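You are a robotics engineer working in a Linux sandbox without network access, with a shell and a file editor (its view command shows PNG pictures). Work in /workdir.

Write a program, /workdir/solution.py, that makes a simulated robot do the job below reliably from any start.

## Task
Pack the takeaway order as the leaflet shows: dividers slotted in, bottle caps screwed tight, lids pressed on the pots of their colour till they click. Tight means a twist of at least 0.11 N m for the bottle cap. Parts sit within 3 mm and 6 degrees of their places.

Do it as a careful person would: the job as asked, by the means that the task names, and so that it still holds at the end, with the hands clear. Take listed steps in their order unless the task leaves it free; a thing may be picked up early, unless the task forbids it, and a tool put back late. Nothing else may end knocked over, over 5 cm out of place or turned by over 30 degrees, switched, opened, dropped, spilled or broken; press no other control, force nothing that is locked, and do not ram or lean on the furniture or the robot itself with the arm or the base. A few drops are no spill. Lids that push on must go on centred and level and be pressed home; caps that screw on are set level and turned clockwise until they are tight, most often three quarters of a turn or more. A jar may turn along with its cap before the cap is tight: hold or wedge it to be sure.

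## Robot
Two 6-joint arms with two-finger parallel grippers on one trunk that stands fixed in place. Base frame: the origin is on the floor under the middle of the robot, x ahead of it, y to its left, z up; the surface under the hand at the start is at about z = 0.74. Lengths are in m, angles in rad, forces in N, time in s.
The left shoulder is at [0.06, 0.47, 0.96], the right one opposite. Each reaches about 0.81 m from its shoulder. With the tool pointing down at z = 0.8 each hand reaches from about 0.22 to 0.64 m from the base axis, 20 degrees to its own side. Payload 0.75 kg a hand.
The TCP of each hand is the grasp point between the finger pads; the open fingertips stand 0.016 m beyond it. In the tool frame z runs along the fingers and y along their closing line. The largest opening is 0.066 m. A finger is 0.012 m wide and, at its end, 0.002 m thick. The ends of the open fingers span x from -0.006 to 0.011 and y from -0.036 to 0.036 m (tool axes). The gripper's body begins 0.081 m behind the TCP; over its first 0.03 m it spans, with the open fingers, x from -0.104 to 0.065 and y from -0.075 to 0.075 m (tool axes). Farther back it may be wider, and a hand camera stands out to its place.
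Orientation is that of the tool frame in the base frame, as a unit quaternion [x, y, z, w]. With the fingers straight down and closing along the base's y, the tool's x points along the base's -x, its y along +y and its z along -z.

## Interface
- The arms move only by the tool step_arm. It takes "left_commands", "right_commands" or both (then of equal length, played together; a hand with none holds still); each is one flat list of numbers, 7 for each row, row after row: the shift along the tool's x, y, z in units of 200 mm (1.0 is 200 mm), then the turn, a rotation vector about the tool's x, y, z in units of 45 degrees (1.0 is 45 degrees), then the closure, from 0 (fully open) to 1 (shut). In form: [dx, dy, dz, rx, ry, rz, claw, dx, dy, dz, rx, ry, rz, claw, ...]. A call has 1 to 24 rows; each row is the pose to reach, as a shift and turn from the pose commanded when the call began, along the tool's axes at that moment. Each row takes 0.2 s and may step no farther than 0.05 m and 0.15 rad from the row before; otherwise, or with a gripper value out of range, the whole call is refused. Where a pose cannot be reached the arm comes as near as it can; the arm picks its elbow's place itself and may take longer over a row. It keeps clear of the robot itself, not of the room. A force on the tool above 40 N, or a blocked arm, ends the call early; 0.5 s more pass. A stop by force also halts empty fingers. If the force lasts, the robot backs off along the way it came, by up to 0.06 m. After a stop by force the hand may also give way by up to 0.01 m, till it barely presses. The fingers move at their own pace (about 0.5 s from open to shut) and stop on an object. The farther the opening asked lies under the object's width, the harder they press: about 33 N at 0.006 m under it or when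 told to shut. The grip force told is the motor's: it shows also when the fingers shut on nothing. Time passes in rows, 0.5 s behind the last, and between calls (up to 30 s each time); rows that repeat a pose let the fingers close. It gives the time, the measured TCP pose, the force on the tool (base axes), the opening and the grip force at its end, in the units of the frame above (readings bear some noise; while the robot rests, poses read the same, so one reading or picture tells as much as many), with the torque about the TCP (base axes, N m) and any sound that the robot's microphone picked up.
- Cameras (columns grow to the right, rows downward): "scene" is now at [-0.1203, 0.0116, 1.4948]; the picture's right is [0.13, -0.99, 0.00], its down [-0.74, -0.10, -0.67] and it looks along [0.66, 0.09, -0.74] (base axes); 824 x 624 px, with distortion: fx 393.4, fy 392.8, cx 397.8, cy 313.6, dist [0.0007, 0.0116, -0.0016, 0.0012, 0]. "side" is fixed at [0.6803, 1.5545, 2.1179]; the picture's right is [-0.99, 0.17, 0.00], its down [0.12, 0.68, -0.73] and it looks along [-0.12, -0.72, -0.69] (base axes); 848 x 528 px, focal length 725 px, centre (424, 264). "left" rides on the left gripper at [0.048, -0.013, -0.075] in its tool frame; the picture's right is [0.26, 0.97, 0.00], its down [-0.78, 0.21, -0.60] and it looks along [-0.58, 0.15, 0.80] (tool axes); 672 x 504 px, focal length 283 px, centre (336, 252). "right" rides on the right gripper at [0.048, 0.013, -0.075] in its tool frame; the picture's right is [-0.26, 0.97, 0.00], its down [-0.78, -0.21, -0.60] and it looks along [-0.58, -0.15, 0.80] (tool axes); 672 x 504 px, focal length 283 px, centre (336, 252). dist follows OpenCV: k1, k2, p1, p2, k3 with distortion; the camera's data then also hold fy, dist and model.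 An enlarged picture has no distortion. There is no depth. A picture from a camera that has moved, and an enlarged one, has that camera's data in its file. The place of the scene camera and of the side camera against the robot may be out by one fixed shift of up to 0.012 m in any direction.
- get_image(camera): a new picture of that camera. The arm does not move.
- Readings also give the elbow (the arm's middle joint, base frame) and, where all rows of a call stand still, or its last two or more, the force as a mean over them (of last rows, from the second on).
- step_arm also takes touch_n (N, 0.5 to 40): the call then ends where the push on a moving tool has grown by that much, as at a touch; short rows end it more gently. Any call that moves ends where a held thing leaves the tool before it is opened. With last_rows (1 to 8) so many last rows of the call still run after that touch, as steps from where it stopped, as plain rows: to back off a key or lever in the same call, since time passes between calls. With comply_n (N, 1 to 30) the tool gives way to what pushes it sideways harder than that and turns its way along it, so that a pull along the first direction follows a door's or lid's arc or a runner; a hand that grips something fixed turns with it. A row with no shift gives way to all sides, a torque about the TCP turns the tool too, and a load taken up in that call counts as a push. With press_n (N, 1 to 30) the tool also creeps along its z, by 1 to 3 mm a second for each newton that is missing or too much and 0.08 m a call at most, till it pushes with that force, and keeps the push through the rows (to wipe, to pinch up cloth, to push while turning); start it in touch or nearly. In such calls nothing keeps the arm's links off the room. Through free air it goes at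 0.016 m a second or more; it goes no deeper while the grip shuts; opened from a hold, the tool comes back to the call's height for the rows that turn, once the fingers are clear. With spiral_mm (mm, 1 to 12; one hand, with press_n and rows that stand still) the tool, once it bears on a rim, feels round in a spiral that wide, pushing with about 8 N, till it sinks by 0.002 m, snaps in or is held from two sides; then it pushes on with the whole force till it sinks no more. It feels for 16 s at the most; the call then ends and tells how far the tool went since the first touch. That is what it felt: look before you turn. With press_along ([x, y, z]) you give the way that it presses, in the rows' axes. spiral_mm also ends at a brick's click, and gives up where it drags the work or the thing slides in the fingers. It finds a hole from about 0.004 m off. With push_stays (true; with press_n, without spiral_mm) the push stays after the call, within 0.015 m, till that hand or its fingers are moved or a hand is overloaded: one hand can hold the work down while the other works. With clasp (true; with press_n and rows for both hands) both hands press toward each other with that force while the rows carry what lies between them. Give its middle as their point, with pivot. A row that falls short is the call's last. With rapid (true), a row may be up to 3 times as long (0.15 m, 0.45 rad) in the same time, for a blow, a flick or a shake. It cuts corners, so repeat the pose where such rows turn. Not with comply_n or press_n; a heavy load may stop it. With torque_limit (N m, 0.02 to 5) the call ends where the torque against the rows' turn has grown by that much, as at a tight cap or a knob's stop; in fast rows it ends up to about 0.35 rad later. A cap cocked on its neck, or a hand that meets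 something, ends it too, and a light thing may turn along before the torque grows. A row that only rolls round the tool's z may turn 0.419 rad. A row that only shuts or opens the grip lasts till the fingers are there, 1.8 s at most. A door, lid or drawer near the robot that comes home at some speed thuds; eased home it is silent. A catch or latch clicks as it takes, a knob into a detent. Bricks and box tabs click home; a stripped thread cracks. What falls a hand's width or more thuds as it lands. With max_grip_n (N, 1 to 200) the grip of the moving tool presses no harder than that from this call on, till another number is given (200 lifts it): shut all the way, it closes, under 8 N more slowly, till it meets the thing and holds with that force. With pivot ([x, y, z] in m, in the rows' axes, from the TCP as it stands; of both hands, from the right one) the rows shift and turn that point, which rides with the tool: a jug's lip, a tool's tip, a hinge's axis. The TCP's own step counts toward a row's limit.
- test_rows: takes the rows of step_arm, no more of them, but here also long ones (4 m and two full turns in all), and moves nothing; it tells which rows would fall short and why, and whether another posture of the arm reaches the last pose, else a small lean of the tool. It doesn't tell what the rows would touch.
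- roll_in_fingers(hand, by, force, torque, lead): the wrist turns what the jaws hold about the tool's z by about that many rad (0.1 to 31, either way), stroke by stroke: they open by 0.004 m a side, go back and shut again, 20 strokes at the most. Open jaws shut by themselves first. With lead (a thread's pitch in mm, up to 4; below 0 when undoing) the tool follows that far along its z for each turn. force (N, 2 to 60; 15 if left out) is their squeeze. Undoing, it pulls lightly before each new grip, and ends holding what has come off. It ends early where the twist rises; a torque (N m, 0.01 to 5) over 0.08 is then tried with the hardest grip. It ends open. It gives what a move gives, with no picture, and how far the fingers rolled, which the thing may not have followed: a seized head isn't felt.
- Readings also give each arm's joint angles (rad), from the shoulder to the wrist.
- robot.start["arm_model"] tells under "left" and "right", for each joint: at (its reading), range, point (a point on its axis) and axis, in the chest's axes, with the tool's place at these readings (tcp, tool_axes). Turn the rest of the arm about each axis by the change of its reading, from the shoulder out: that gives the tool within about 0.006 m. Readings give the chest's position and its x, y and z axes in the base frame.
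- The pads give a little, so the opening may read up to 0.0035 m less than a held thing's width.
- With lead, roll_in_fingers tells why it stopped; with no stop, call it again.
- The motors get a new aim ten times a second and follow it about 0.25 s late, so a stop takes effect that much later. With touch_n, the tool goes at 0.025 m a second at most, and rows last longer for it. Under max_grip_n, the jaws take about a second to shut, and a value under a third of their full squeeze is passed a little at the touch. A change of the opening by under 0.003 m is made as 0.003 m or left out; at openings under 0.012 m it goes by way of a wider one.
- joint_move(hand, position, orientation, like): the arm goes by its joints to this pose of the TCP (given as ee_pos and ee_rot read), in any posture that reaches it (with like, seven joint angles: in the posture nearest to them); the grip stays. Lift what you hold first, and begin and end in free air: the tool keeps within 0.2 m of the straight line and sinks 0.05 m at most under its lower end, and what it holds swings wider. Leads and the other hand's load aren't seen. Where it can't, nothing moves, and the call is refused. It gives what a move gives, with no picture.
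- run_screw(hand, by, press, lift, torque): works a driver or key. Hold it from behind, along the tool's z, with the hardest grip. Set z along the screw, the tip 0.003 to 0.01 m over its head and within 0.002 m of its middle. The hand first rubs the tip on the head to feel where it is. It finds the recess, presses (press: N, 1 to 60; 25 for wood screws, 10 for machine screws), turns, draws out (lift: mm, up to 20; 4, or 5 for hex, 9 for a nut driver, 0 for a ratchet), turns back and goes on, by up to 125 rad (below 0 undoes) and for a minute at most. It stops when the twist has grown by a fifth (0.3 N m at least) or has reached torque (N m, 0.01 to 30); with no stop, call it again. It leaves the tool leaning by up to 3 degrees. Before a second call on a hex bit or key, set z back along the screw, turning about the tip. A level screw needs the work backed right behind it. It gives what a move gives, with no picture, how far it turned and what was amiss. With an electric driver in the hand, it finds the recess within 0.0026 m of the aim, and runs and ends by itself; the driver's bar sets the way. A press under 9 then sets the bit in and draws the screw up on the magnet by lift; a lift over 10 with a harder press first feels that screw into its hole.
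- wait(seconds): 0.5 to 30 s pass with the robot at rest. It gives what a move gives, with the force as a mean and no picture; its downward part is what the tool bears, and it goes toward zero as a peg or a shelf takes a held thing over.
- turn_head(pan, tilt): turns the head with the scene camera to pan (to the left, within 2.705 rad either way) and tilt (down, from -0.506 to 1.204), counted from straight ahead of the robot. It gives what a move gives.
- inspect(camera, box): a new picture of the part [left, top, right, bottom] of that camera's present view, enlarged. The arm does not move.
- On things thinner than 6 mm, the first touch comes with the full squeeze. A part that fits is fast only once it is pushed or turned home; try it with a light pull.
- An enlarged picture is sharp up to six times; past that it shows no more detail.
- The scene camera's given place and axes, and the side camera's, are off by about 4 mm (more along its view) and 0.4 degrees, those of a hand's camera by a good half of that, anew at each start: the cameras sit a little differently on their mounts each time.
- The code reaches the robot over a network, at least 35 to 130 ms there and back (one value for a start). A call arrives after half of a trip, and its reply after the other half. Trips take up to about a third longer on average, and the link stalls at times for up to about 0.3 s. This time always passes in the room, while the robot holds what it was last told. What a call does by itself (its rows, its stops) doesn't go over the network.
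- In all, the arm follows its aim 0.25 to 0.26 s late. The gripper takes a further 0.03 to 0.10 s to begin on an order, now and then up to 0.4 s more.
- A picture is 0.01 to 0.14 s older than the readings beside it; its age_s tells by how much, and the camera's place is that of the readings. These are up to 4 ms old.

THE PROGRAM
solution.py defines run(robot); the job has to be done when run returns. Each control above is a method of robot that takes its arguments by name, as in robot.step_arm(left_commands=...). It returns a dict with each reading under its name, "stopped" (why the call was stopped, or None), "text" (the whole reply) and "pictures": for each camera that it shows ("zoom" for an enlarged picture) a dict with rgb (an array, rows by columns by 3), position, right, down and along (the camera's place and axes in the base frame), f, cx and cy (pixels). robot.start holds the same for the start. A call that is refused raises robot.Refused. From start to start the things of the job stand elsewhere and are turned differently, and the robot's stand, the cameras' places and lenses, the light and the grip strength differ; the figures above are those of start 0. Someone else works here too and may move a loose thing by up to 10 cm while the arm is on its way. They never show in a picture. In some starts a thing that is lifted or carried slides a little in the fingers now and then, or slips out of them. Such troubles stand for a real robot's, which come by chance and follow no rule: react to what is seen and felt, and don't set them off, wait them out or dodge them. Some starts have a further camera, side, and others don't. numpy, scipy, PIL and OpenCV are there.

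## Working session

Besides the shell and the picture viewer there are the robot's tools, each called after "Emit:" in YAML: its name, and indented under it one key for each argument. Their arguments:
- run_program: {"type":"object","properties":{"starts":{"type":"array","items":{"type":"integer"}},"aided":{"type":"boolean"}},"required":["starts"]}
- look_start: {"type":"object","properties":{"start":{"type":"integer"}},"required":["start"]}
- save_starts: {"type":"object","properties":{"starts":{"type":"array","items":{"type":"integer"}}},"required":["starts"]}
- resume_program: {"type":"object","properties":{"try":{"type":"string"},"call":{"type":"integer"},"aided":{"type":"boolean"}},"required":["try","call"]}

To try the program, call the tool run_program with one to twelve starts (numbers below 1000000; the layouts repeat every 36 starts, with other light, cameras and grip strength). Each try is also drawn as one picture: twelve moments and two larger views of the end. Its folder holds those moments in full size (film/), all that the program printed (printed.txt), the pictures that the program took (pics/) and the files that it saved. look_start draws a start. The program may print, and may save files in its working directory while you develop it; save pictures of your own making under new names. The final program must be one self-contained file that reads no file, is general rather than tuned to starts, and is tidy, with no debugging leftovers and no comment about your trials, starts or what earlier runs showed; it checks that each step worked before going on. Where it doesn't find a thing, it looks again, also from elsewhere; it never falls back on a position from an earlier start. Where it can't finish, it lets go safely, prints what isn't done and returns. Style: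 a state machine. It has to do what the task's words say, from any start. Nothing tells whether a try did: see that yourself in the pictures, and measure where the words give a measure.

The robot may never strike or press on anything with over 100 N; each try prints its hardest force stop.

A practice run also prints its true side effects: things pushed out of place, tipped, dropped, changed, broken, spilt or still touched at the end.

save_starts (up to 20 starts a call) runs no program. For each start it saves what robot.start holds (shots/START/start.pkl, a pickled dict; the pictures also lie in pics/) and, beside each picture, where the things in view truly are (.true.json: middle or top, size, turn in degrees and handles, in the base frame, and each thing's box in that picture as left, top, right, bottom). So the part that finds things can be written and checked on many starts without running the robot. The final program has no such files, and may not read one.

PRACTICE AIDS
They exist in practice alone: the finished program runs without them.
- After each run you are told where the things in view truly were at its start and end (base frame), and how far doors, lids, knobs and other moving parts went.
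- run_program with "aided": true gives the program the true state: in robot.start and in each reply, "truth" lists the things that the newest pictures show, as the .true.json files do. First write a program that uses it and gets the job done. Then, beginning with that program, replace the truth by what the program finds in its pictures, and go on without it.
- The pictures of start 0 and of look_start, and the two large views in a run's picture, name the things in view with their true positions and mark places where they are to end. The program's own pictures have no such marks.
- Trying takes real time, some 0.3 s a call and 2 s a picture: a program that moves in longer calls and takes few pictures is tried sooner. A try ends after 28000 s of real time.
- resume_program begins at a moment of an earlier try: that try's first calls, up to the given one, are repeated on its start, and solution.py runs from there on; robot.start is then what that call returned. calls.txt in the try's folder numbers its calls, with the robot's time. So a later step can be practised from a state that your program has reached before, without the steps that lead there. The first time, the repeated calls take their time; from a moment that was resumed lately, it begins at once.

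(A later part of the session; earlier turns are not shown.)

```bash
cd /workdir; cat src/80_job.py
```

```text
# --------------------------------------------------------------------------------------------------------- job

TABLE_VIEWS = [box((200, 800), (-600, 820), (740, 860))] + [box((200, 800), ys, (740, 800))
                                                            for ys in ((-220, 380), (-620, -100), (260, 840))]
CARRIER_VIEW = box((-140, 140), (-70, 70), (0, 90))
IN_HAND = np.array([1, 0.5, 1, 15, 25, 10]) * MM
BLOCKED = 12.0          # N
WALL = 31 * MM          # above the carrier's floor
SLANT = 4.5 * DEG
SLANT_PATH = np.array([(-4, 0, 44), (-4, 0, 31.5), (2, 0, 30.5), (5, 0, 22.5), (4.5, 0, 22.5)]) * MM
GENTLE, FIRM = 12, 22   # N, on a cap that is run down and on one that is tightened
TIGHT = 0.11            # N m
WRIST_FRICTION = 0.15   # N m that friction may add to the twist's reading
STOPS = 2               # strokes that a tight cap has to resist
MOST_TROUBLES = 40


class State(Enum):
    SURVEY = auto()
    SEARCH = auto()
    ARRANGE = auto()
    CHOOSE = auto()
    APPROACH = auto()
    GRIP = auto()
    TIP = auto()
    CARRY = auto()
    SLANT_IN = auto()
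    SET = auto()
    BACK_OUT = auto()
    SCREW = auto()
    PRESS = auto()
    RELEASE = auto()
    CHECK = auto()
    RECOVER = auto()
    REVIEW = auto()
    GIVE_UP = auto()
    REPORT = auto()
    DONE = auto()


def watching(target, at):
    """A pose of the tool from which the hand's camera has a target in view, clear of the fingers."""
    d = np.subtract(target, at)
    return pose(pointing(np.arctan2(d[1], d[0]), np.arctan2(np.hypot(*d[:2]), -d[2]) - 22 * DEG), at)


class Job:
    """The state machine. Each state is the method of its name, which returns the next state."""

    def __init__(self, robot):
        self.world = World(robot)
        self.steps = leaflet_steps()
        self.slots = list(itertools.chain(*self.steps))
        self.state = State.SURVEY
        self.move = None
        self.parked = set()
        self.arranged = self.reviewed = False
        self.troubles = self.streak = 0     # in all, and since the last move that went well

    def run(self):
        while self.state is not State.DONE:
            self.step()

    def step(self):
        try:
            self.state = getattr(self, self.state.name.lower())()
        except (Trouble, self.world.robot.Refused, np.linalg.LinAlgError) as trouble:
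            print(f'{self.state.name.lower()}: {trouble}')
            self.troubles, self.streak = self.troubles + 1, self.streak + 1
            self.state = (State.REPORT if self.state is State.GIVE_UP else
                          State.GIVE_UP if self.troubles > MOST_TROUBLES else State.RECOVER)

    # ---- motion

    def follow(self, arm, joints):
        self.parked.discard(arm)
        low, high = np.minimum(JOINT_LOW, arm.reading), np.maximum(JOINT_HIGH, arm.reading)
        if np.abs(joints - np.clip(joints, low, high)).max() > 0.04:
            raise Trouble('the way is out of reach')
        reply = arm.follow(joints)
        if reply['stopped']:
            raise Trouble(reply['stopped'])
        if arm.held and not arm.grips:
            raise Trouble(f'the {arm.held.kind} has left the fingers')

    def go(self, arm, path):
        self.follow(arm, arm.joints_for(np.array(resample([arm.pose, *path], 0.036, 0.12, ease=True))))

    def travel(self, arm, goal):
        """Takes the tool, over everything, to above a goal."""
        load = carry(arm.held.local, arm.held.shape.skin) if arm.held else np.zeros((0, 3))
        path = find_path(arm, goal, load, self.world.obstacles() + self.other(arm).bodies())
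        if path is None:
            raise Trouble('there is no free way')
        if path[0, 2, 3] > arm.pose[2, 3] + 8 * MM:
            self.go(arm, path[:1])
        self.go(arm, path[1:])

    def park(self, arm):
        """Takes a hand out of the way, to its own side, without tipping what it holds."""
        if arm in self.parked:
            return
        if arm.held:
            x, y, _ = arm.held.position - arm.base.position
            swing = arm.base.pose @ spin(-np.arctan2(y, x)) @ inv(arm.base.pose)
            self.travel(arm, shift(z=CRUISE + 0.02 - arm.held.position[2]) @ swing @ arm.pose)
        else:
            self.travel(arm, watching([0.43, 0.08, 0.76], [0.25, 0.48 * arm.side, 1.1]))
        self.parked.add(arm)

    def other(self, arm):
        return self.world.arms[arm is self.world.arms[0]]

    def reach(self, arm, frame, goal, speed=0.03):
        """Moves a frame that is fixed in the tool straight to a goal, at so much a row."""
        far = norm((arm.pose @ frame - goal)[:3, 3]) > 2 * speed
        self.follow(arm, arm.joints_for(np.array(resample([arm.pose, goal @ inv(frame)], speed, 0.1, ease=far))))

    def settle(self, arm, frame, goal, tolerance, slack):
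        """Brings such a frame to a goal, within a tolerance along the goal's x and y, and a slack in height."""
        for _ in range(6):
            miss = carry(inv(goal), (arm.pose @ frame)[:3, 3])
            fix = arm.wrist_fix(frame, goal)
            near = abs(miss[2]) < slack and np.abs(fix - arm.reading).max() < 0.03
            there = near and np.all(np.abs(miss[:2]) < tolerance) and lean_of(inv(goal) @ arm.pose @ frame) < 1.2 * DEG
            if there or arm.force[2] > BLOCKED:
                return
            if near and lean_of(inv(goal) @ arm.pose_at(fix) @ frame) < 1 * DEG:
                self.follow(arm, [fix])
            else:
                self.reach(arm, frame, goal, 0.012)

    # ---- looking

    def look_over(self, views):
        """Takes some pictures, each given by camera and region. Returns the things that showed in any of them."""
        seen = set()
        for camera, region in views:
            self.world.look(camera, region, self.move and self.move.thing)
            seen |= {thing for thing in self.world.things if thing.fit and thing.fit.good}
        return seen

    def sight(self, within):
        """Makes sure with the hand's camera that the thing still stands about where it was."""
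        thing, planned = self.move.thing, self.move.thing.position
        seen = self.look_over([(self.move.arm.camera, None)])
        if not thing.known or thing not in seen or norm(thing.position - planned) > within:
            raise Trouble(f'the {thing.kind} is not where it was')

    def watch(self, closely=True):
        """Looks at the held thing over its place. A long one points away from its hand's camera, so the others help."""
        move, world, planned = self.move, self.world, self.move.target
        region = np.concatenate([carry(move.thing.pose, 1.3 * move.thing.shape.body.corners),
                                 carry(world.carrier.pose, CARRIER_VIEW) if move.slot else [move.target[:3, 3]]])
        others = [] if move.thing.shape.round and not self.streak else [world.scene, self.other(move.arm).camera]
        seen = self.look_over([(camera, region) for camera in others] + [(move.arm.camera, None)])
        if move.onto and (not move.onto.known or norm((move.target - planned)[:3, 3]) > 15 * MM):
            raise Trouble(f'the {move.onto.kind} is not where it was')
        if closely and move.thing not in seen and self.streak < 2:
            raise Trouble(f'the {move.thing.kind} does not show in the fingers')
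        if closely and move.onto and not seen & {world.carrier, *world.riders(world.carrier)}:
            raise Trouble(f'the {move.onto.kind} does not show')

    # ---- handling

    def take(self):
        """Lowers the open fingers round the thing, with a last look on the way, and closes them."""
        move = self.move
        arm, thing, grip, frame = move.arm, move.thing, move.grip, inv(move.grasp)
        room = np.array([4, np.clip((arm.opening / MM - grip.width) / 2 - 2.5, 1, 3)]) * MM
        above = shift(z=max(self.world.top(thing) - grip.height * MM, 0) + 7 * MM)
        self.reach(arm, frame, above @ move.source, 0.012)
        self.sight(4 * MM)
        self.settle(arm, frame, above @ move.source, room, 4 * MM)
        self.settle(arm, frame, move.source, np.array([2, 1.2]) * MM, 2 * MM)
        arm.grip(0, max_grip_n=grip.force)
        if not max(grip.width - 5, 0.5) < arm.opening / MM < grip.width + (25 if move.purpose is Purpose.TIP else 3):
            raise Trouble(f'the fingers have missed the {thing.kind}')

    def let_go(self, arm, grip):
        arm.lag = np.clip(arm.lag, -FRICTION, FRICTION)
        arm.grip(max(grip.width * MM, arm.opening) + grip.slack * MM)
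        arm.held = None
        self.go(arm, [shift(z=grip.rise) @ arm.pose])

    def holds_as_planned(self, hover):
        """Whether the held thing has slid so little that the move can still take it from above its place down to it."""
        move = self.move
        slid = to_twist(move.grasp @ move.thing.local)
        tools = np.array([hover @ move.target, move.target]) @ inv(move.thing.local)
        return norm(slid[:3]) < 12 * MM and norm(slid[3:]) < 10 * DEG and move.arm.reaches(tools).all()

    def gates(self):
        return np.array(self.move.grip.gates if self.move.slot else ()).reshape(-1, 3) * MM

    def height(self):
        return (self.move.thing.pose - self.move.target)[2, 3]

    def foot(self):
        """The heights of the held divider's two lower corners."""
        half = self.move.thing.shape.size[0] / 2
        return carry(inv(self.move.target) @ self.move.thing.pose, [[half, 0, 0], [-half, 0, 0]])[:, 2]

    def sink(self, to, below):
        """Lowers the held thing towards a height, leaning on it a little if need be. Tells whether it got below another."""
        move = self.move
        for extra in (0, 2 * MM, 4 * MM):
            self.reach(move.arm, move.thing.local, shift(z=to - extra) @ move.target, 0.006)
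            if self.height() < below or move.arm.force[2] > BLOCKED:
                break
        return self.height() < below

    def line_up(self, height, tolerance, slack):
        move = self.move
        self.settle(move.arm, move.thing.local, shift(z=height) @ move.target, tolerance, slack)

    def enter(self, gate, *tolerance):
        """Lines the held thing up just above an opening and lowers it through; where it catches, once more from there."""
        self.line_up(gate + 6 * MM, tolerance, 3 * MM)
        if self.sink(gate - 6 * MM, gate - 3 * MM):
            return True
        self.line_up(self.height(), tolerance, 3 * MM)
        return self.sink(gate - 6 * MM, gate - 3 * MM)

    def land(self):
        """Takes the held thing down to its place. What nothing guides is lined up once more as it all but touches."""
        move, kind = self.move, self.move.thing.kind
        if move.slot and (move.slot.below or 'divider' in kind):
            return 'lid' in kind or self.sink(-1 * MM, 2 * MM)
        self.line_up(4 * MM, 2.5 * MM, 2 * MM)
        if not move.slot:
            return self.sink(-1 * MM, 1.5 * MM)
        if not self.sink(1.2 * MM, 2.5 * MM):
            return False
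        self.line_up(self.height(), 0.6 * MM, 2 * MM)
        return True

    def rewatch(self):
        """A thing that has touched may have shifted in the fingers, and the carrier on the table."""
        self.world.carrier.loosen(sigmas(1.5, 0, 0, 0.7))
        self.move.thing.loosen(0.5 * SLIDE)
        self.watch()

    def seat(self):
        """Takes the move's thing to be at its goal."""
        move, thing = self.move, self.move.thing
        if move.slot:
            thing.reset(move.onto, move.place @ spin(move.set_turn), move.grip.play)
            move.slot.fill(thing)
        else:
            thing.attach(None)
            thing.loosen(sigmas(1, 1.5, 1.5, 1))
            if thing.slot:
                thing.slot.empty()

    def clicked(self):
        return 'lid' in self.move.thing.kind and any(word in self.world.sounds for word in ('snap', 'click'))

    def expect_fallen(self, thing):
        """A thing that has slipped out is expected in the place below the hand, if there is one, or else on the table."""
        move, spot = self.move, thing.position
        thing.parent.held = None
        if move.slot and move.thing is thing and norm((move.target[:3, 3] - spot)[:2]) < 0.02:
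            self.seat()
        elif thing.origin[0] is self.world.rack and norm((carry(self.world.rack.pose, thing.origin[1][:3, 3]) - spot)[:2]) < 0.02:
            thing.reset(*thing.origin, move.grip.play)
        else:
            self.world.lose(thing)

    # ---- states

    def survey(self):
        """Looks over the table with the hands out of the way. A thing in trouble that doesn't show is given up as lost."""
        world, thing = self.world, self.move and self.move.thing
        for arm in sorted(world.arms, key=lambda arm: arm.held is not None):
            self.park(arm)
        world.lose(world.carrier)
        seen = self.look_over([(world.scene, region) for region in TABLE_VIEWS] + [(arm.camera, None) for arm in world.arms])
        if thing and thing.known and thing not in seen:
            region, absent = carry(thing.pose, thing.shape.body.corners * 2), False
            for camera in world.cameras:
                seen |= self.look_over([(camera, region)])
                absent |= world.gone(thing)
            if thing not in seen and not thing.carried_by and (absent or thing.parent is None):
                world.lose(thing)
        return State.SEARCH if world.missing() else State.ARRANGE

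    def search(self):
        """Looks for what is missing with the hands' cameras, from several places above the table."""
        world = self.world
        for arm in world.arms:
            for x, y, ahead in ((0.3, 0.6, 0.12), (0.36, 0.42, 0.25), (0.28, 0.28, 0.08), (0.33, 0.14, 0.22)):
                if world.missing() and not arm.held:
                    self.travel(arm, watching([x + ahead, (1.4 * y - 0.2) * arm.side, TABLE], [x, y * arm.side, 1.03]))
                    self.look_over([(arm.camera, None), (world.scene, TABLE_VIEWS[2 + (arm.side > 0)])])
            self.park(arm)
        if not world.carrier.known:
            raise Trouble('the carrier is nowhere to be seen')
        return State.ARRANGE

    def arrange(self):
        """Either long side of the carrier may be its back: takes the one that leaves the hands more room."""
        if self.arranged:
            return State.CHOOSE
        world, costs = self.world, []
        for flip in FLIPS:
            planner, cost = Planner(world, absent=world.things[1:]), 0.0
            for slot in self.slots:
                M = world.carrier.pose @ spin(flip) @ slot.in_carrier
                thing, grip = next(t for t in world.things if t.kind == slot.kind), GRIPS[slot.kind]
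                cost += min(100, *[least((arm, grip, planner.setting(thing, M, arm, grip)))
                                   for arm in world.arms]) * (3 if slot.kind == 'cap' else 1)
                planner.coming.append((thing.shape.body, M))
            costs.append(cost)
        for slot in self.slots:
            if not slot.below:
                slot.place = spin(FLIPS[np.argmin(costs)]) @ slot.place
        self.arranged = True
        return State.CHOOSE

    def due(self, held):
        """The slots to work on: those for what is in a hand, else what is begun, else those of the leaflet's present step."""
        if held:
            unfilled = ([slot for slot in step if slot.due and not slot.thing] for step in self.steps)
            return [held.slot] if held.slot else [slot for slot in next(filter(None, unfilled), []) if slot.kind == held.kind]
        for step in [[slot for slot in self.slots if slot.below and slot.thing]] + self.steps:
            slots = [slot for slot in step if slot.due]
            if slots:
                return [slot for slot in slots if slot.thing][:1] or slots
        return []

    def choose(self):
        """Of the slots that are due, the one that is hardest to fill comes first."""
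        planner = Planner(self.world, min(2.0 * self.streak, 6))
        held = planner.holder and planner.holder.held
        self.move = None if held or self.streak > 2 else planner.rescue(self.steps)
        if self.move:
            return State.APPROACH
        moves = {slot: planner.next_move(slot) for slot in self.due(held)}
        if not moves and not held:
            return State.REPORT if self.reviewed else State.REVIEW
        slot = max(moves, key=lambda slot: (np.isfinite(moves[slot].cost), moves[slot].cost), default=None)
        self.move = moves[slot] if slot else Move(np.inf)
        self.reviewed = False
        if slot:
            slot.tries += 1 if np.isfinite(self.move.cost) else 5
        if held and np.isinf(self.move.cost):
            self.move = planner.relay(held)
        if np.isinf(self.move.cost):
            self.move = None
            raise Trouble(f'no hand can get at the {(slot or held).kind}')
        return State.CARRY if self.move.arm.held else State.APPROACH

    def approach(self):
        move = self.move
        arm, grip = move.arm, move.grip
        if not self.other(arm).held:
            self.park(self.other(arm))
        arm.set_opening(grip.opening_for(move.thing) * MM)
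        self.travel(arm, shift(z=grip.rise) @ move.source @ move.grasp)
        for _ in range(3):
            self.sight(15 * MM)
            hover = shift(z=grip.rise) @ move.source
            if norm((arm.pose @ inv(move.grasp) - hover)[:3, 3]) < 8 * MM:
                break
            self.reach(arm, inv(move.grasp), hover, 0.015)
        return {Purpose.SCREW: State.SCREW, Purpose.PRESS: State.PRESS}.get(move.purpose, State.GRIP)

    def grip(self):
        move, world = self.move, self.world
        arm, thing, giver = move.arm, move.thing, move.thing.carried_by
        self.take()
        if move.purpose is Purpose.TIP:
            return State.TIP
        off = to_twist(move.grasp @ inv(arm.pose) @ thing.pose @ spin(move.pick_turn))
        for rider in world.riders(thing):
            rider.local = spin(-move.pick_turn) @ rider.local
        thing.origin = thing.parent, thing.local
        thing.reset(arm, inv(move.grasp) @ from_twist(off * [1, 0, 1, 0, 1, 0]), IN_HAND)
        arm.held, thing.steady, world.sounds = thing, False, ''
        if move.purpose is Purpose.NUDGE:
            move.slot.nudges += 1
            world.look(arm.camera, focus=thing)
            return State.SET
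        if giver:
            self.let_go(giver, move.grip)
            self.park(giver)
        else:
            self.go(arm, [shift(z=0.03) @ arm.pose])
        world.look(arm.camera, focus=thing)
        return State.CARRY

    def tip(self):
        """A toast that is gripped aslant is drawn towards the hand, so that it tips into line with the fingers."""
        move, world = self.move, self.world
        arm, thing, start = move.arm, move.thing, move.arm.pose
        tilt = np.arctan2(move.grasp[1, 2], -move.grasp[2, 2])
        R, edge = turn(0, -tilt) @ move.grasp[:3, :3], shift(y=-np.sign(tilt) * move.grip.width * MM / 2)
        in_line = inv(pose(R, carry(move.grasp, PAD) * [1, 0, 1] - R @ PAD))
        tipped = move.source @ edge @ pose(turn(0, tilt)) @ inv(edge) @ inv(in_line)
        for _ in range(3):
            arm.follow(arm.joints_for(np.array(resample([arm.pose, tipped], 0.004, 0.1))))
            arm.grip(0)
            if arm.opening < (move.grip.width + 2) * MM:
                break
        if arm.opening > (move.grip.width + 6) * MM:
            self.reach(arm, np.eye(4), start, 0.005)
            raise Trouble(f'the {thing.kind} does not tip')
        sunk = TABLE - carry(arm.pose @ in_line, thing.shape.body.corners)[:, 2].min()
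        thing.origin = thing.parent, thing.local
        thing.reset(arm, in_line @ shift(z=sunk / np.cos(tilt)), sigmas(3, 5, 4, 2))
        arm.held = thing
        self.go(arm, [shift(z=0.03) @ arm.pose])
        region = carry(thing.pose, 2 * thing.shape.body.corners)
        self.look_over([(arm.camera, None), (world.scene, region), (arm.camera, None)])
        return State.CHOOSE

    def carry(self):
        move = self.move
        arm, thing = move.arm, move.thing
        hover = shift(z=self.gates()[:, 0].max(initial=0) + 10 * MM)
        self.park(self.other(arm))
        self.travel(arm, hover @ move.target @ inv(thing.local))
        if move.purpose is Purpose.OFFER:
            self.reach(arm, thing.local, move.target, 0.015)
            self.look_over([(camera, carry(thing.pose, 1.5 * thing.shape.body.corners))
                            for camera in (self.world.scene, self.other(arm).camera)])
            return State.CHOOSE
        self.watch(closely=False)
        for _ in range(3):
            if not self.holds_as_planned(hover):
                return State.CHOOSE
            self.reach(arm, thing.local, hover @ move.target, 0.015)
            self.watch()
            if norm((thing.pose - hover @ move.target)[:3, 3]) < 5 * MM and self.holds_as_planned(hover):
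                return State.SLANT_IN if move.slot and thing.kind == 'short divider' else State.SET
        return State.CHOOSE


    def slant_in(self):
        """A short divider all but fills the carrier's width. One end goes in first and takes its wall along, till
        the other end has passed the opposite wall."""
        move, carrier = self.move, self.world.carrier
        arm, thing = move.arm, move.thing
        near = np.copysign(1, carry(move.grasp, PAD)[0])
        for end in (near, -near):
            path = pose(turn(1, end * SLANT * np.array([1, 1, 1, 1, 0])), SLANT_PATH * [end, 1, 1])
            if arm.reaches(move.target @ path @ inv(thing.local), 0.02).all():
                break
        self.settle(arm, thing.local, move.target @ path[0], np.array([2, 1]) * MM, 4 * MM)
        self.reach(arm, thing.local, move.target @ path[1], 0.005)
        self.settle(arm, thing.local, move.target @ path[1], np.array([2.5, 1.5]) * MM, 1.5 * MM)
        self.rewatch()
        if self.foot().min() > WALL - 1 * MM or lean_of(inv(move.target @ path[1]) @ thing.pose) > 4 * DEG:
            return State.BACK_OUT
        tools = move.target @ path[2:] @ inv(thing.local)
        self.follow(arm, arm.joints_for(np.array(resample([arm.pose, *tools], 0.003, 0.04))))
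        carrier.local = pose(p=path[-1, 0, 3] * move.target[:3, 0]) @ carrier.local
        self.rewatch()
        return State.SET if self.foot().max() < WALL - 3 * MM else State.BACK_OUT

    def set(self):
        """Takes the thing down through every opening that is still below it, to its place."""
        gates = self.gates()
        if all(self.enter(*gate) for gate in gates[gates[:, 0] < self.height()]) and self.land():
            return State.RELEASE
        return State.RELEASE if self.move.purpose is Purpose.NUDGE else State.BACK_OUT

    def back_out(self):
        """A thing that has caught goes straight up again, and its way is planned anew."""
        arm = self.move.arm
        arm.relax()
        self.go(arm, [shift(z=max(self.gates()[:, 0], default=6 * MM) + 4 * MM) @ arm.pose])
        self.move.thing.loosen(SLIDE)
        self.rewatch()
        return State.CHOOSE

    def screw(self):
        """One stroke, which ends where the cap resists. The hand bears down, so that the bottle stays put."""
        move = self.move
        arm, slot, snug = move.arm, move.slot, move.slot.snug
        self.take()
        push = Push(arm, inv(move.grasp) @ shift(x=carry(move.grasp @ inv(arm.pose), move.thing.position)[0]))
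        start, turned = level(arm.pose @ push.frame), 0.0
        for end in np.linspace(0, move.span, 1 + int(np.ceil(move.span / (61 * DEG))))[1:]:
            push.build(start @ spin(-turned), FIRM if snug else GENTLE)
            angles = np.linspace(turned, end, 2 + int((end - turned) / (7.6 * DEG)))
            goals = shift(z=-PITCH * angles / (2 * np.pi)) @ start @ spin(-angles)
            stopped = push.step(goals, push.force, torque_limit=TIGHT)['stopped']
            turned += wrap(yaw_of(start) - yaw_of(arm.pose @ push.frame) - turned)
            if stopped:
                break
        resisted = stopped or snug and arm.torque[2] > TIGHT + WRIST_FRICTION
        slot.turned += turned
        slot.stops = slot.stops + 1 if resisted else slot.stops * snug
        arm.slacken(np.zeros(6))
        return State.RELEASE

    def press(self):
        """Presses on the lid's middle with the shut fingers, ever harder, till it clicks."""
        move = self.move
        arm, frame = move.arm, inv(move.grasp)
        self.settle(arm, frame, shift(z=4 * MM) @ move.source, 1.5 * MM, 2 * MM)
        self.reach(arm, frame, shift(z=-2 * MM) @ move.source, 0.006)
        push, spot = Push(arm, frame), arm.pose @ frame
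        for force in range(6, 31, 3):
            if self.clicked() or push.step(np.array([spot, spot]), force)['stopped']:
                break
        arm.slacken(np.zeros(6))
        return State.RELEASE

    def release(self):
        move = self.move
        if move.arm.held:
            self.seat()
        self.let_go(move.arm, move.grip)
        return State.CHECK

    def check(self):
        """Looks at what the hand has left, and at what it may have disturbed."""
        move, world = self.move, self.world
        if move.slot:
            world.carrier.loosen(sigmas(2, 0, 0, 1))
            for thing in world.riders(world.carrier):
                near = thing is move.thing or move.thing.rides_on(thing)
                thing.loosen(GRIPS[thing.kind].play * (0.6 if near else 0.15) * (not thing.fast))
        seen = self.look_over([(move.arm.camera, None)])
        if move.thing not in seen:
            raise Trouble(f'the {move.thing.kind} does not show where it was left')
        if move.purpose is Purpose.SCREW and move.slot.stops >= STOPS:
            move.slot.stops -= 1
            if move.thing.local[2, 3] > (CAP_REST + CAP_SEAT) / 2:
                raise Trouble('the cap resists before it is down')
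            move.slot.fasten()
        elif move.slot and self.clicked():
            move.slot.fasten()
        elif move.purpose is Purpose.PRESS:
            move.slot.stops += 1
            raise Trouble(f'the {move.thing.kind} has not clicked')
        self.streak = 0
        return State.CHOOSE

    def recover(self):
        """Stops pushing, opens hands that carry nothing, and doubts the poses of the things that were in play."""
        move, world = self.move, self.world
        for arm in world.arms:
            if arm not in self.parked:
                arm.relax()
            if arm.held:
                arm.grip(0)
            if arm.held and not arm.grips:
                self.expect_fallen(arm.held)
            if not arm.held and arm not in self.parked:
                arm.grip(arm.opening + 9 * MM)
        if move:
            roots = {thing.root for thing in (move.thing, move.onto) if thing and not thing.carried_by}
            for thing in roots:
                thing.loosen(ON_TABLE * FLAT)
            if move.thing not in roots and not move.thing.fast:
                move.thing.loosen(2 * (SLIDE if move.thing.carried_by else GRIPS[move.thing.kind].play))
        return State.SURVEY

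    def review(self):
        """With the hands clear, measures every part afresh."""
        world = self.world
        for arm in world.arms:
            self.park(arm)
        world.carrier.loosen(sigmas(2, 0, 0, 1))
        for thing in world.riders(world.carrier):
            thing.loosen(0.5 * GRIPS[thing.kind].play * (not thing.fast))
        self.look_over([(camera, carry(world.carrier.pose, CARRIER_VIEW)) for camera in world.cameras])
        self.reviewed = True
        return State.CHOOSE

    def give_up(self):
        """Lowers what a hand holds till it touches something, lets go of it and takes the hands away."""
        for arm in self.world.arms:
            if arm.held:
                down = shift(z=TABLE - 3 * MM - arm.held.position[2]) @ arm.pose
                arm.follow(arm.joints_for(np.array(resample([arm.pose, down], 0.01, 0.1))), touch_n=12)
                self.let_go(arm, GRIPS[arm.held.kind])
        for arm in self.world.arms:
            self.park(arm)
        return State.REPORT

    def report(self):
        undone = [slot.lack for slot in self.slots if not slot.done]
        print('Not done: ' + '; '.join(undone) + '.' if undone else 'The order is packed.')
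        return State.DONE


def run(robot):
    Job(robot).run()
```

```bash
cd /workdir; cat src/55_arm.py src/75_order.py
```

```text
# --------------------------------------------------------------------------------------------------------- arm

JOINT_BIAS = np.array([0.7, 0.35, 0.5, 2.3, 2.0, 2.5]) * DEG
JOINT_DRIFT = np.array([0.07, 0.1, 0.12, 0.18, 0.18, 0.15]) * DEG
FRICTION = np.array([2.3, 14.0, 5.5, 3.4, 3.3, 2.5]) * 1e-3     # by how much each joint trails its command, rad
MOST_TRIM = np.array([4, 10, 12, 10, 12, 10]) * 1e-3            # that short moves may add to the commands, rad
STIFFNESS = np.array([200, 300, 250, 50, 50, 15.0])             # N m per rad


class Trouble(Exception):
    """A step didn't work out."""


def blend(a, b, t):
    """The pose at share t of the way from a to b, with the wrist's centre going straight."""
    R = a[:3, :3] @ Rotation.from_rotvec(t * to_twist(inv(a) @ b)[3:]).as_matrix()
    wrist = (1 - t) * carry(a, [0, 0, -HAND]) + t * carry(b, [0, 0, -HAND])
    return pose(R, wrist + HAND * R[:, 2])


def length_in_rows(a, b, stride, swing):
    x = to_twist(inv(a) @ b)
    return max(norm(x[:3]) / stride, norm(x[3:]) / swing)


def resample(path, stride, swing, ease=False):
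    """Evenly timed poses along a path, without its first one."""
    run = np.r_[0, np.cumsum([length_in_rows(a, b, stride, swing) + 1e-6 for a, b in zip(path, path[1:])])]
    if ease:
        t = np.linspace(0, 1, int(np.ceil(1.5 * run[-1])) + 2)[1:]
        marks = run[-1] * t * t * (3 - 2 * t)
    else:
        marks = np.concatenate([np.linspace(a, b, int(np.ceil(b - a)) + 1)[1:] for a, b in zip(run, run[1:])])
    legs = np.clip(np.searchsorted(run, marks - 1e-9) - 1, 0, len(path) - 2)
    return [blend(path[k], path[k + 1], (m - run[k]) / (run[k + 1] - run[k])) for k, m in zip(legs, marks)]


class Arm:
    """One arm: where it truly is, and moves that make up for the friction in its joints."""

    def __init__(self, world, name):
        self.world, self.name, self.side = world, name, SIDES[name]
        self.base = Frame(world.belief, pose(p=shoulder(self.side)), sigmas(6, 2, 0.12, 0.05))
        self.bias = JointError(world.belief, JOINT_BIAS)
        self.drift = JointError(world.belief, JOINT_DRIFT)
        mount = from_twist(np.array(CAMERA_MOUNTS[name]))
        self.camera = Camera(world.belief, name, mount, sigmas(3, 4, 0.3, 0.3), self)
        self.palm = Body(*PALM, carry(mount, LENS_HOUSING))
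        self.reading = None
        self.lag = np.zeros(6)          # command minus reading
        self.trim = np.zeros(6)         # what short moves have added to the command since the last long one
        self.claw = 0.0
        self.held = None

    def read(self, reply):
        q = np.delete(reply[self.name + '_joint angles'], 2)
        _, _, tool, axes, points = link_poses(self.side, q)
        J = np.cross(axes, tool[:3, 3] - points).T
        missing = reply[self.name + '_ee_pos'] - shoulder(self.side) - tool[:3, 3]
        q = q + J.T @ np.linalg.solve(J @ J.T + 0.01 * np.eye(3), missing)
        if self.reading is not None:
            way = norm((q - self.reading) * [1, 1, 1, 0.6, 0.6, 0.4])
            keep = np.exp(-way / 1.2) if way > 2e-3 else 1.0
            self.drift.value = self.drift.value * keep
            self.world.belief.loosen(self.drift, JOINT_DRIFT * np.sqrt(1 - keep ** 2), keep)
        if self.held:
            self.held.steady = False
        self.reading = q
        self.opening = reply[self.name + '_grip_width']
        self.force = np.array(reply[self.name + '_contact_force'])
        self.torque = np.array(reply[self.name + '_ft_torque'])

    @property
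    def error(self):
        return self.bias.value + self.drift.value

    @property
    def pose(self):
        return self.pose_at(self.reading)

    @property
    def grips(self):
        """Whether the fingers still stand as far apart as the held thing is wide."""
        return self.opening > max(0.6 * self.held.shape.size[1] - 4 * MM, 0.5 * MM)

    def pose_at(self, reading):
        return self.base.pose @ forward(self.side, reading + self.error)

    def sensitivity(self):
        _, _, _, axes, points = link_poses(self.side, self.reading + self.error)
        J = self.base.sensitivity()
        J[:, self.bias.span] = J[:, self.drift.span] = adjoint(self.base.pose) @ np.c_[np.cross(points, axes), axes].T
        return J

    def finger(self, s):
        return self.pose @ shift(y=s * self.opening / 2)

    def bodies(self):
        upper, forearm, tool = self.base.pose @ link_poses(self.side, self.reading + self.error)[:3]
        return [(FINGER_BODIES[1], self.finger(1)), (FINGER_BODIES[-1], self.finger(-1)), (self.palm, tool),
                (FOREARM_BODY, forearm), (UPPER_ARM_BODY, upper)]

    def joints_for(self, tools):
        return inverse(self.side, inv(self.base.pose) @ tools) - self.error

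    def reaches(self, tools, margin=0.0):
        q = self.joints_for(tools)
        return np.all((q >= JOINT_LOW + margin) & (q <= JOINT_HIGH - margin), -1)

    def send(self, commands, **options):
        """Plays commanded poses, given as they would read, in one call."""
        start = inv(forward(self.side, self.reading + self.lag))
        rows = [np.r_[to_twist(start @ c) / np.repeat([0.2, np.pi / 4], 3), self.claw] for c in commands]
        reply = self.world.robot.step_arm(**{self.name + '_commands': np.ravel(rows).tolist()}, **options)
        self.world.read(reply)
        return reply

    def follow(self, joints, **options):
        """Takes the joints through these readings. Each is led by as much as it trails in its direction.

        A stretched arm goes slowly, since its friction reads as a large force.
        """
        last, lag, commands = self.reading, self.lag, [forward(self.side, self.reading + self.lag)]
        marks = []
        for q in joints:
            way = np.sign(q - last) * (np.abs(q - last) > 6e-4)
            lag, last = np.where(way == 0, lag, way * FRICTION), np.where(way == 0, last, q)
            stride = np.interp(q[2], [0.62, 0.8], [0.015, 0.046])
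            steps = resample([commands[-1], forward(self.side, last + lag)], stride, 0.14)
            commands += steps
            marks += [way] * len(steps)
        for k in range(0, len(marks), 24):
            before, part = self.reading, commands[k + 1:k + 25]
            reply = self.send(part, **options)
            self.note_lag(part[-1], self.reading - before, marks[k:k + 24], reply['stopped'])
            if reply['stopped']:
                break
        return reply

    def note_lag(self, command, moved, ways, stopped):
        """A joint that has just turned trails by its friction. What else it lacks after a long move is sag.

        After a short one it may as well be chance or an obstacle, so only a little of it is made up for.
        """
        way = np.zeros(6)
        for step in ways:
            way = np.where(step == 0, way, step)
        lag, trust = wrap(inverse(self.side, command) - self.reading), np.abs(moved).max() / 0.15
        sag = np.clip(trust, 0.4, 1) * (way != 0) * (lag - way * FRICTION)
        if stopped:
            self.lag, self.trim = np.zeros(6), np.zeros(6)
        elif trust >= 1:
            self.lag, self.trim = lag - sag, np.zeros(6)
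        else:
            trim = np.clip(self.trim + sag, -MOST_TRIM, MOST_TRIM)
            self.lag, self.trim = lag - (trim - self.trim), trim

    def wrist_fix(self, frame, goal):
        """Joint readings at which the wrist alone has put a frame in the tool straight above a goal, and turned like it."""
        M = self.pose @ frame
        axes, points = link_poses(self.side, self.reading + self.error)[3:]
        rates = np.c_[np.cross(axes, M[:3, 3] - self.base.position - points)[:, :2], axes[:, 2]]
        miss = np.r_[(goal - M)[:2, 3], wrap(yaw_of(goal) - yaw_of(M))]
        return self.reading + np.r_[0, 0, 0, np.linalg.solve(rates[3:].T, miss)]

    def slacken(self, lag):
        """Takes the command back to so far from the readings, so that the arm stops pushing."""
        self.send(resample([forward(self.side, self.reading + x) for x in (self.lag, lag)], 0.008, 0.14))
        self.lag = lag

    def relax(self):
        self.lag, self.trim = self.lag + self.trim, np.zeros(6)
        self.slacken(np.zeros(6))

    def set_opening(self, opening):
        self.claw = float(np.clip(1 - opening / OPENING, 0, 1))

    def grip(self, opening, **options):
        self.set_opening(opening)
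        return self.send([forward(self.side, self.reading + self.lag)], **options)


class Push:
    """A frame in an arm's tool that bears straight down on something, at whatever height it rests."""

    def __init__(self, arm, frame):
        self.arm, self.frame = arm, frame
        self.force = 0.0
        self.friction = FRICTION * np.sign(self.give(arm.reading).round(5))
        self.trim = np.zeros(6)

    def give(self, q):
        """By how much the joints yield to each newton."""
        _, _, tool, axes, points = link_poses(self.arm.side, q)
        return -np.cross(axes, (tool @ self.frame)[:3, 3] - points)[:, 2] / STIFFNESS

    def joints(self, goals):
        height = (self.arm.pose @ self.frame)[2, 3]
        return self.arm.joints_for(shift(z=height - goals[0][2, 3]) @ goals @ inv(self.frame))

    def step(self, goals, force, **options):
        """Takes the frame from over the first goal through the others, and makes up for how far it was pushed aside."""
        arm, joints = self.arm, self.joints(goals)
        commands = [forward(arm.side, arm.reading + arm.lag)]
        for last, q in zip(joints, joints[1:]):
            self.friction = np.where(np.abs(q - last) > 1e-3, np.sign(q - last) * FRICTION, self.friction)
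            commands.append(forward(arm.side, q + self.friction + force * self.give(q) + self.trim))
        reply = arm.send(resample(commands, 0.008, 0.14), **options)
        if reply['stopped']:
            self.force, arm.lag, self.trim = 0.0, np.zeros(6), np.zeros(6)
            self.friction = FRICTION * np.sign(self.give(arm.reading).round(5))
        else:
            self.force, arm.lag = force, wrap(inverse(arm.side, commands[-1]) - arm.reading)
            self.trim += 0.6 * (self.joints(goals[-1:])[0] - arm.reading) * [1, 1, 1, 1, 1, 0]
        return reply

    def build(self, goal, force):
        while self.force < force:
            if self.step(np.array([goal, goal]), min(self.force + 7, force))['stopped']:
                raise Trouble('the hand has met something hard')


# ------------------------------------------------------------------------------------------------------- order

COLUMNS = (-65, 0, 65)
CAP_REST = 112.5 * MM           # of a loose cap's foot above the bottle's
CAP_SEAT = 108 * MM             # and of a tight one's
PITCH = 3 * MM
RUN_DOWN = 2 * np.pi * (CAP_REST - CAP_SEAT) / PITCH - 20 * DEG     # the turn after which a cap begins to grip
LID_REST = 45 * MM
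RELAY_COST = 6.0
NEAR = 0.16                     # within which one thing may keep a hand off another
MOST_TRIES = 20                 # moves for one slot
OFFER = upright((0.36, 0, CRUISE + 0.01), np.pi / 2)        # where a divider goes from hand to hand
FAR_SIDE = Body(box((-400, 400), (-400, 0), (-200, 400)))


@dataclass(eq=False)
class Slot:
    """A place that the leaflet shows: in the carrier, or on the thing in the slot below."""
    kind: str
    place: np.ndarray
    below: 'Slot' = None
    thing: Thing = None
    fast: bool = False          # whether the cap is tight or the lid has clicked
    turned: float = 0.0
    stops: int = 0              # strokes that the cap has resisted, or presses that the lid has
    nudges: int = 0
    tries: int = 0

    @property
    def in_carrier(self):
        return self.below.place @ self.place if self.below else self.place

    @property
    def miss(self):
        """How far, and by what angle, the thing is off its place."""
        middle, M = self.thing.shape.body.middle, inv(self.place) @ self.thing.local
        yaw = 0 if self.thing.shape.round else wrap(yaw_of(M), np.pi)
        return norm((carry(M, middle) - middle)[:2 if self.below else 3]), np.hypot(lean_of(M), yaw)

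    @property
    def done(self):
        """The tolerance leaves a margin for what the cameras can't tell, and less of it after each correction."""
        if self.thing is None or self.below:
            return self.fast
        distance, angle = self.miss
        return distance < min(1.8 + 0.25 * self.nudges, 2.8) * MM and angle < 4.5 * DEG

    @property
    def askew(self):
        """Whether the thing has to be lifted and set anew."""
        distance, angle = self.miss
        if not self.below:
            return distance > 9 * MM or angle > 10 * DEG
        high = (self.thing.local - self.place)[2, 3] > 4 * MM
        return self.turned < np.pi and (distance > 2.5 * MM or angle > 6 * DEG or high or self.stops > 1)

    @property
    def snug(self):
        """Whether the cap has been run down its thread."""
        return self.turned > RUN_DOWN - 30 * DEG

    @property
    def due(self):
        return not self.done and self.tries < MOST_TRIES and (self.below is None or self.below.thing is not None)

    @property
    def lack(self):
        fault = 'is not in' if self.thing is None else 'is not fast' if self.below else 'is off its place'
        return f'a {self.kind} {fault}'

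    def fill(self, thing):
        self.thing, thing.slot, self.turned, self.stops = thing, self, 0.0, 0

    def fasten(self):
        """From now on the cap or lid is one with the thing below, which therefore stands right under it."""
        closure, vessel = self.thing, self.below.thing
        vessel.local = vessel.local @ shift(*closure.local[:2, 3])
        vessel.loosen(sigmas(1, 0, 0, 0))
        closure.reset(vessel, shift(z=CAP_SEAT if self.kind == 'cap' else LID_REST), np.zeros(6))
        self.fast = True

    def empty(self):
        self.thing.slot = None
        self.thing, self.fast = None, False


def leaflet_steps():
    """The leaflet's steps, each a list of slots that may be filled in any order."""
    def cell(kind, x, y, yaw=0):
        return Slot(kind, upright((x * MM, y * MM, FLOOR), yaw * DEG))

    bottles = [cell('bottle', x, 32.5) for x in COLUMNS]
    pots = [cell(colour + ' pot', x, -32.5) for colour, x in zip(SAUCES, COLUMNS)]
    return [[cell('long divider', 0, 0)],
            [cell('short divider', x, 0, 90) for x in (-32.5, 32.5)],
            [cell('toast', x, 0, 90) for x in (-117, 117)],
            bottles,
            [Slot('cap', shift(z=CAP_REST), bottle) for bottle in bottles],
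            pots,
            [Slot(colour + ' lid', shift(z=LID_REST), pot) for colour, pot in zip(SAUCES, pots)]]


class Purpose(Enum):
    BRING = auto()
    OFFER = auto()
    TIP = auto()
    NUDGE = auto()
    SCREW = auto()
    PRESS = auto()


@dataclass
class Move:
    """One arm takes one thing to a place, which is in the frame of `onto` or else on the table, or works on it."""
    cost: float
    thing: Thing = None
    arm: Arm = None
    grip: Grip = None
    grasp: np.ndarray = None    # the tool in the thing's frame
    pick_turn: float = 0.0      # of that frame about the thing's axis, where it stands
    set_turn: float = 0.0       # and where it is to go
    onto: Thing = None
    place: np.ndarray = None
    slot: Slot = None
    purpose: Purpose = Purpose.BRING
    span: float = 0.0           # by how much the hand can turn a cap

    @property
    def source(self):
        return level(self.thing.pose) @ spin(self.pick_turn)

    @property
    def target(self):
        return level(self.place if self.onto is None else self.onto.pose @ self.place) @ spin(self.set_turn)


def cheapest(moves):
    return min(moves, key=lambda move: move.cost, default=Move(np.inf))


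def join(arm, thing, grip, picking, setting):
    """The cheapest move, from the costs of each grasp and turn at its two ends."""
    cost, turns = grip.awkward + picking.min(1) + setting.min(1), turns_of(thing)
    k = cost.argmin()
    return Move(cost[k], thing, arm, grip, grip.grasps[k], turns[picking[k].argmin()], turns[setting[k].argmin()])


def least(leg):
    """A leg is an arm, a grip and the costs of its stances at one end of a move."""
    _, grip, costs = leg
    return (grip.awkward + costs.min(1)).min()


def detour(thing, legs, stances_there, place):
    """The first of some moves that meet at a place, with the cost of all."""
    moves = [join(arm, thing, grip, other, there) for (arm, grip, other), there in zip(legs, stances_there)]
    return replace(moves[0], cost=RELAY_COST + sum(move.cost for move in moves), place=place)


def meeting(arm, thing, grip, M, border):
    """Stances at a thing that both hands hold; each hand keeps to its own side of a border in y."""
    wall = FAR_SIDE, upright([M[0, 3], border, M[2, 3]], FLIPS[int(arm.side < 0)])
    return stances(arm, thing, grip, M, grip.width + grip.spare, [wall], grip.rise)


class Planner:
    """Chooses moves from what the world holds, or would hold if some things were absent and other bodies had come.

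    With some whim, it doesn't always choose the same.
    """

    def __init__(self, world, whim=0.0, absent=(), coming=()):
        self.world, self.whim, self.absent, self.coming = world, whim, absent, list(coming)
        self.holder = next((arm for arm in world.arms if arm.held), None)
        self.holding = self.holder and GRIPS[self.holder.held.kind].only(inv(self.holder.held.local))
        self.picking = functools.cache(self.picking)

    def obstacles(self, thing):
        return self.world.obstacles(thing, *self.absent) + self.coming

    def picking(self, arm, thing, grip):
        if arm is self.holder or self.holder and norm(thing.position - OFFER[:3, 3]) > 0.03:
            return np.full((len(grip.grasps), 1), 0 if arm is self.holder else np.inf)
        if self.holder:
            hand = carry(self.holder.pose, np.concatenate([finger_points(self.holder.opening), palm_points(self.holder)]))
            cost = meeting(arm, thing, grip, level(thing.pose), arm.side * ((arm.side * hand[:, 1]).max() + 4 * MM))
        else:
            cost = stances(arm, thing, grip, level(thing.pose), grip.opening_for(thing), self.obstacles(thing), grip.rise)
        return cost + self.whim * self.world.rng.random(cost.shape)

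    def first_leg(self, arm, thing):
        grip = self.holding if arm is self.holder else GRIPS[thing.kind]
        return arm, grip, self.picking(arm, thing, grip)

    def setting(self, thing, M, arm, grip):
        return stances(arm, thing, grip, level(M), grip.width + grip.slack, self.obstacles(thing), 0.05)

    def effort(self, thing):
        return min(least(self.first_leg(arm, thing)) for arm in self.world.arms)

    def loose_things(self):
        return [thing for thing in self.world.things[3:] if thing.known and thing.parent is None]

    def free_things(self, kind):
        if self.holder:
            return [self.holder.held]
        return [thing for thing in self.world.things if thing.kind == kind and thing.known and not thing.slot]

    def next_move(self, slot):
        onto = slot.below.thing if slot.below else self.world.carrier
        if slot.thing is None or self.holder:
            move = self.fill(slot, onto.pose @ slot.place)
            if move.cost > 4 * RELAY_COST and not self.holder:
                move = cheapest([move, self.clear(slot, onto.pose @ slot.place)])
            if move.place is not None:
                return move
        elif slot.below is None or slot.askew:
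            closed = self.world.closures(slot.thing)
            grip = GRIPS[slot.kind] if not closed else BY_CAP if slot.kind == 'bottle' else BY_LID
            move = replace(self.on_the_spot(slot.thing, grip), purpose=Purpose.BRING if slot.askew else Purpose.NUDGE)
        elif slot.kind == 'cap':
            most = 45 * DEG if slot.snug else RUN_DOWN - slot.turned
            move = cheapest(self.stroke(arm, slot.thing, most) for arm in self.world.arms)
        else:
            move = replace(self.on_the_spot(slot.thing, THUMB), purpose=Purpose.PRESS)
        if slot.thing and move.thing and not self.holder:
            turned = yaw_of(move.source) - yaw_of(onto.pose @ slot.place)
            move.set_turn = turned if slot.thing.shape.round else np.pi * np.round(turned / np.pi)
        return replace(move, onto=onto, place=slot.place, slot=slot)

    def on_the_spot(self, thing, grip):
        pickings = {arm: self.picking(arm, thing, grip) for arm in self.world.arms}
        return cheapest(join(arm, thing, grip, cost, cost) for arm, cost in pickings.items())

    def stroke(self, arm, cap, most):
        """The grasp from which an arm can turn a cap far clockwise, up to some angle, with little effort."""
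        cost, count = self.picking(arm, cap, TWIST), len(HEADINGS)
        along = cost[:, (np.arange(count)[:, None] - np.arange(count)) % count]
        steps = np.arange(count)
        effort = np.cumsum(np.where(along < 12, along, np.inf), -1) / (steps + 1) + TWIST.awkward[:, None, None]
        effort = np.where((steps >= 4) & (HEADINGS < most + 1 * DEG), 0.5 * effort + count / np.maximum(steps, 1), np.inf)
        k, first, length = np.unravel_index(effort.argmin(), effort.shape)
        return Move(effort.min(), cap, arm, TWIST, TWIST.grasps[k], HEADINGS[first], purpose=Purpose.SCREW,
                    span=HEADINGS[length])

    def fill(self, slot, M):
        """The best first move towards filling a slot, whose pose is M."""
        things = self.free_things(slot.kind)
        setting = functools.cache(lambda arm, grip: self.setting(things[0], M, arm, grip))
        best = cheapest(join(arm, thing, grip, picking, setting(arm, grip)) for thing in things
                        for arm, grip, picking in [self.first_leg(arm, thing) for arm in self.world.arms])
        if not things or best.cost < RELAY_COST + 4:
            return best
        last_legs = [(arm, GRIPS[slot.kind], setting(arm, GRIPS[slot.kind])) for arm in self.world.arms]
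        pass_on = self.offer if 'divider' in slot.kind else self.relay
        best = cheapest([best] + [pass_on(thing, last_legs) for thing in things])
        if np.isinf(best.cost) and slot.kind == 'toast' and not self.holder:
            tip = cheapest(replace(self.on_the_spot(thing, TIPPING), place=thing.pose) for thing in things)
            return replace(tip, cost=tip.cost + min(map(least, last_legs)), purpose=Purpose.TIP)
        return best

    def offer(self, thing, last_legs):
        """A move that holds the thing out to the other hand."""
        ways = zip([self.first_leg(arm, thing) for arm in self.world.arms], last_legs[::-1])
        moves = [detour(thing, legs, [meeting(arm, thing, grip, OFFER, border) for arm, grip, _ in legs], OFFER)
                 for legs in ways for border in np.array([-40, -25, -10, 0, 10, 25, 40]) * MM]
        return replace(cheapest(moves), purpose=Purpose.OFFER)

    def clear(self, slot, M):
        """A move that takes away a neighbour which keeps the hands off a slot or off what it needs."""
        places = np.array([M[:3, 3]] + [thing.position for thing in self.free_things(slot.kind)])
        moves = []
        for thing in self.loose_things():
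            if thing.kind != slot.kind and norm(places - thing.position, axis=1).min() < NEAR:
                rest = Planner(self.world, absent=[thing]).fill(slot, M).cost
                if rest < 3 * RELAY_COST:
                    move = self.relay(thing, shunned=places)
                    moves.append(replace(move, cost=move.cost + rest))
        return cheapest(moves)

    def rescue(self, steps):
        """A move that takes a thing away from where the filled carrier would keep the hands off it, if there is one."""
        absent, coming, carrier = [], [], self.world.carrier.pose
        for step in steps:
            coming += [(SHAPES[slot.kind].body, carrier @ slot.in_carrier) for slot in step if not slot.thing]
            things = [thing for thing in self.loose_things() if any(thing.kind == slot.kind for slot in step)]
            for thing in things:
                later = Planner(self.world, 0.0, absent, coming).effort(thing)
                if later > 2 * RELAY_COST and later > self.effort(thing) + 2 * RELAY_COST:
                    move = self.relay(thing, shunned=[M[:3, 3] for _, M in coming])
                    if move.cost < min(later, 5 * RELAY_COST):
                        return move
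            absent += things
        return None

    def relay(self, thing, last_legs=(), shunned=()):
        """A move to a free spot on the table, from which another grasp can take the thing on."""
        first_legs = [self.first_leg(arm, thing) for arm in self.world.arms]
        legs = [min(choice, key=least) for choice in (first_legs, last_legs) if choice]
        spots, obstacles = self.free_spots(thing), self.obstacles(thing)
        crowding = 3 - clearance(spots, thing.shape.skin, obstacles) / 0.01
        for place in shunned:
            crowding = crowding + np.maximum(NEAR - norm(spots[:, :2, 3] - place[:2], axis=1), 0) / 0.01
        turned = spots[:, None, None] @ spin(HEADINGS[::4] if thing.shape.round else FLIPS)[:, None]
        bound = crowding + sum((reach_cost(arm, turned @ grip.grasps, 0.05).min(1) + grip.awkward + other.min(1)).min(1)
                               for arm, grip, other in legs)
        best = Move(np.inf)
        for k in np.argsort(bound)[:20]:
            if bound[k] + RELAY_COST < best.cost:
                there = [stances(arm, thing, grip, spots[k], grip.width + grip.spare, obstacles, grip.rise)
                         for arm, grip, _ in legs]
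                move = detour(thing, legs, there, spots[k])
                best = cheapest([best, replace(move, cost=move.cost + crowding[k])])
        return best

    def free_spots(self, thing):
        """Poses on the table with room round them."""
        x, y = np.meshgrid(*[np.arange(a, b, 0.02) for a, b in zip(TABLE_LOW, TABLE_HIGH)])
        yaws = np.zeros(1) if thing.shape.round else np.arange(6) * np.pi / 6
        spots = upright(np.c_[x.ravel(), y.ravel(), np.full(x.size, TABLE)][:, None], yaws).reshape(-1, 4, 4)
        spots = spots[self.world.on_table(carry(spots, thing.shape.body.corners * [0.6, 1, 1])).all(1)]
        return spots[clearance(spots, thing.shape.skin, self.obstacles(thing)) > 0.01]
```

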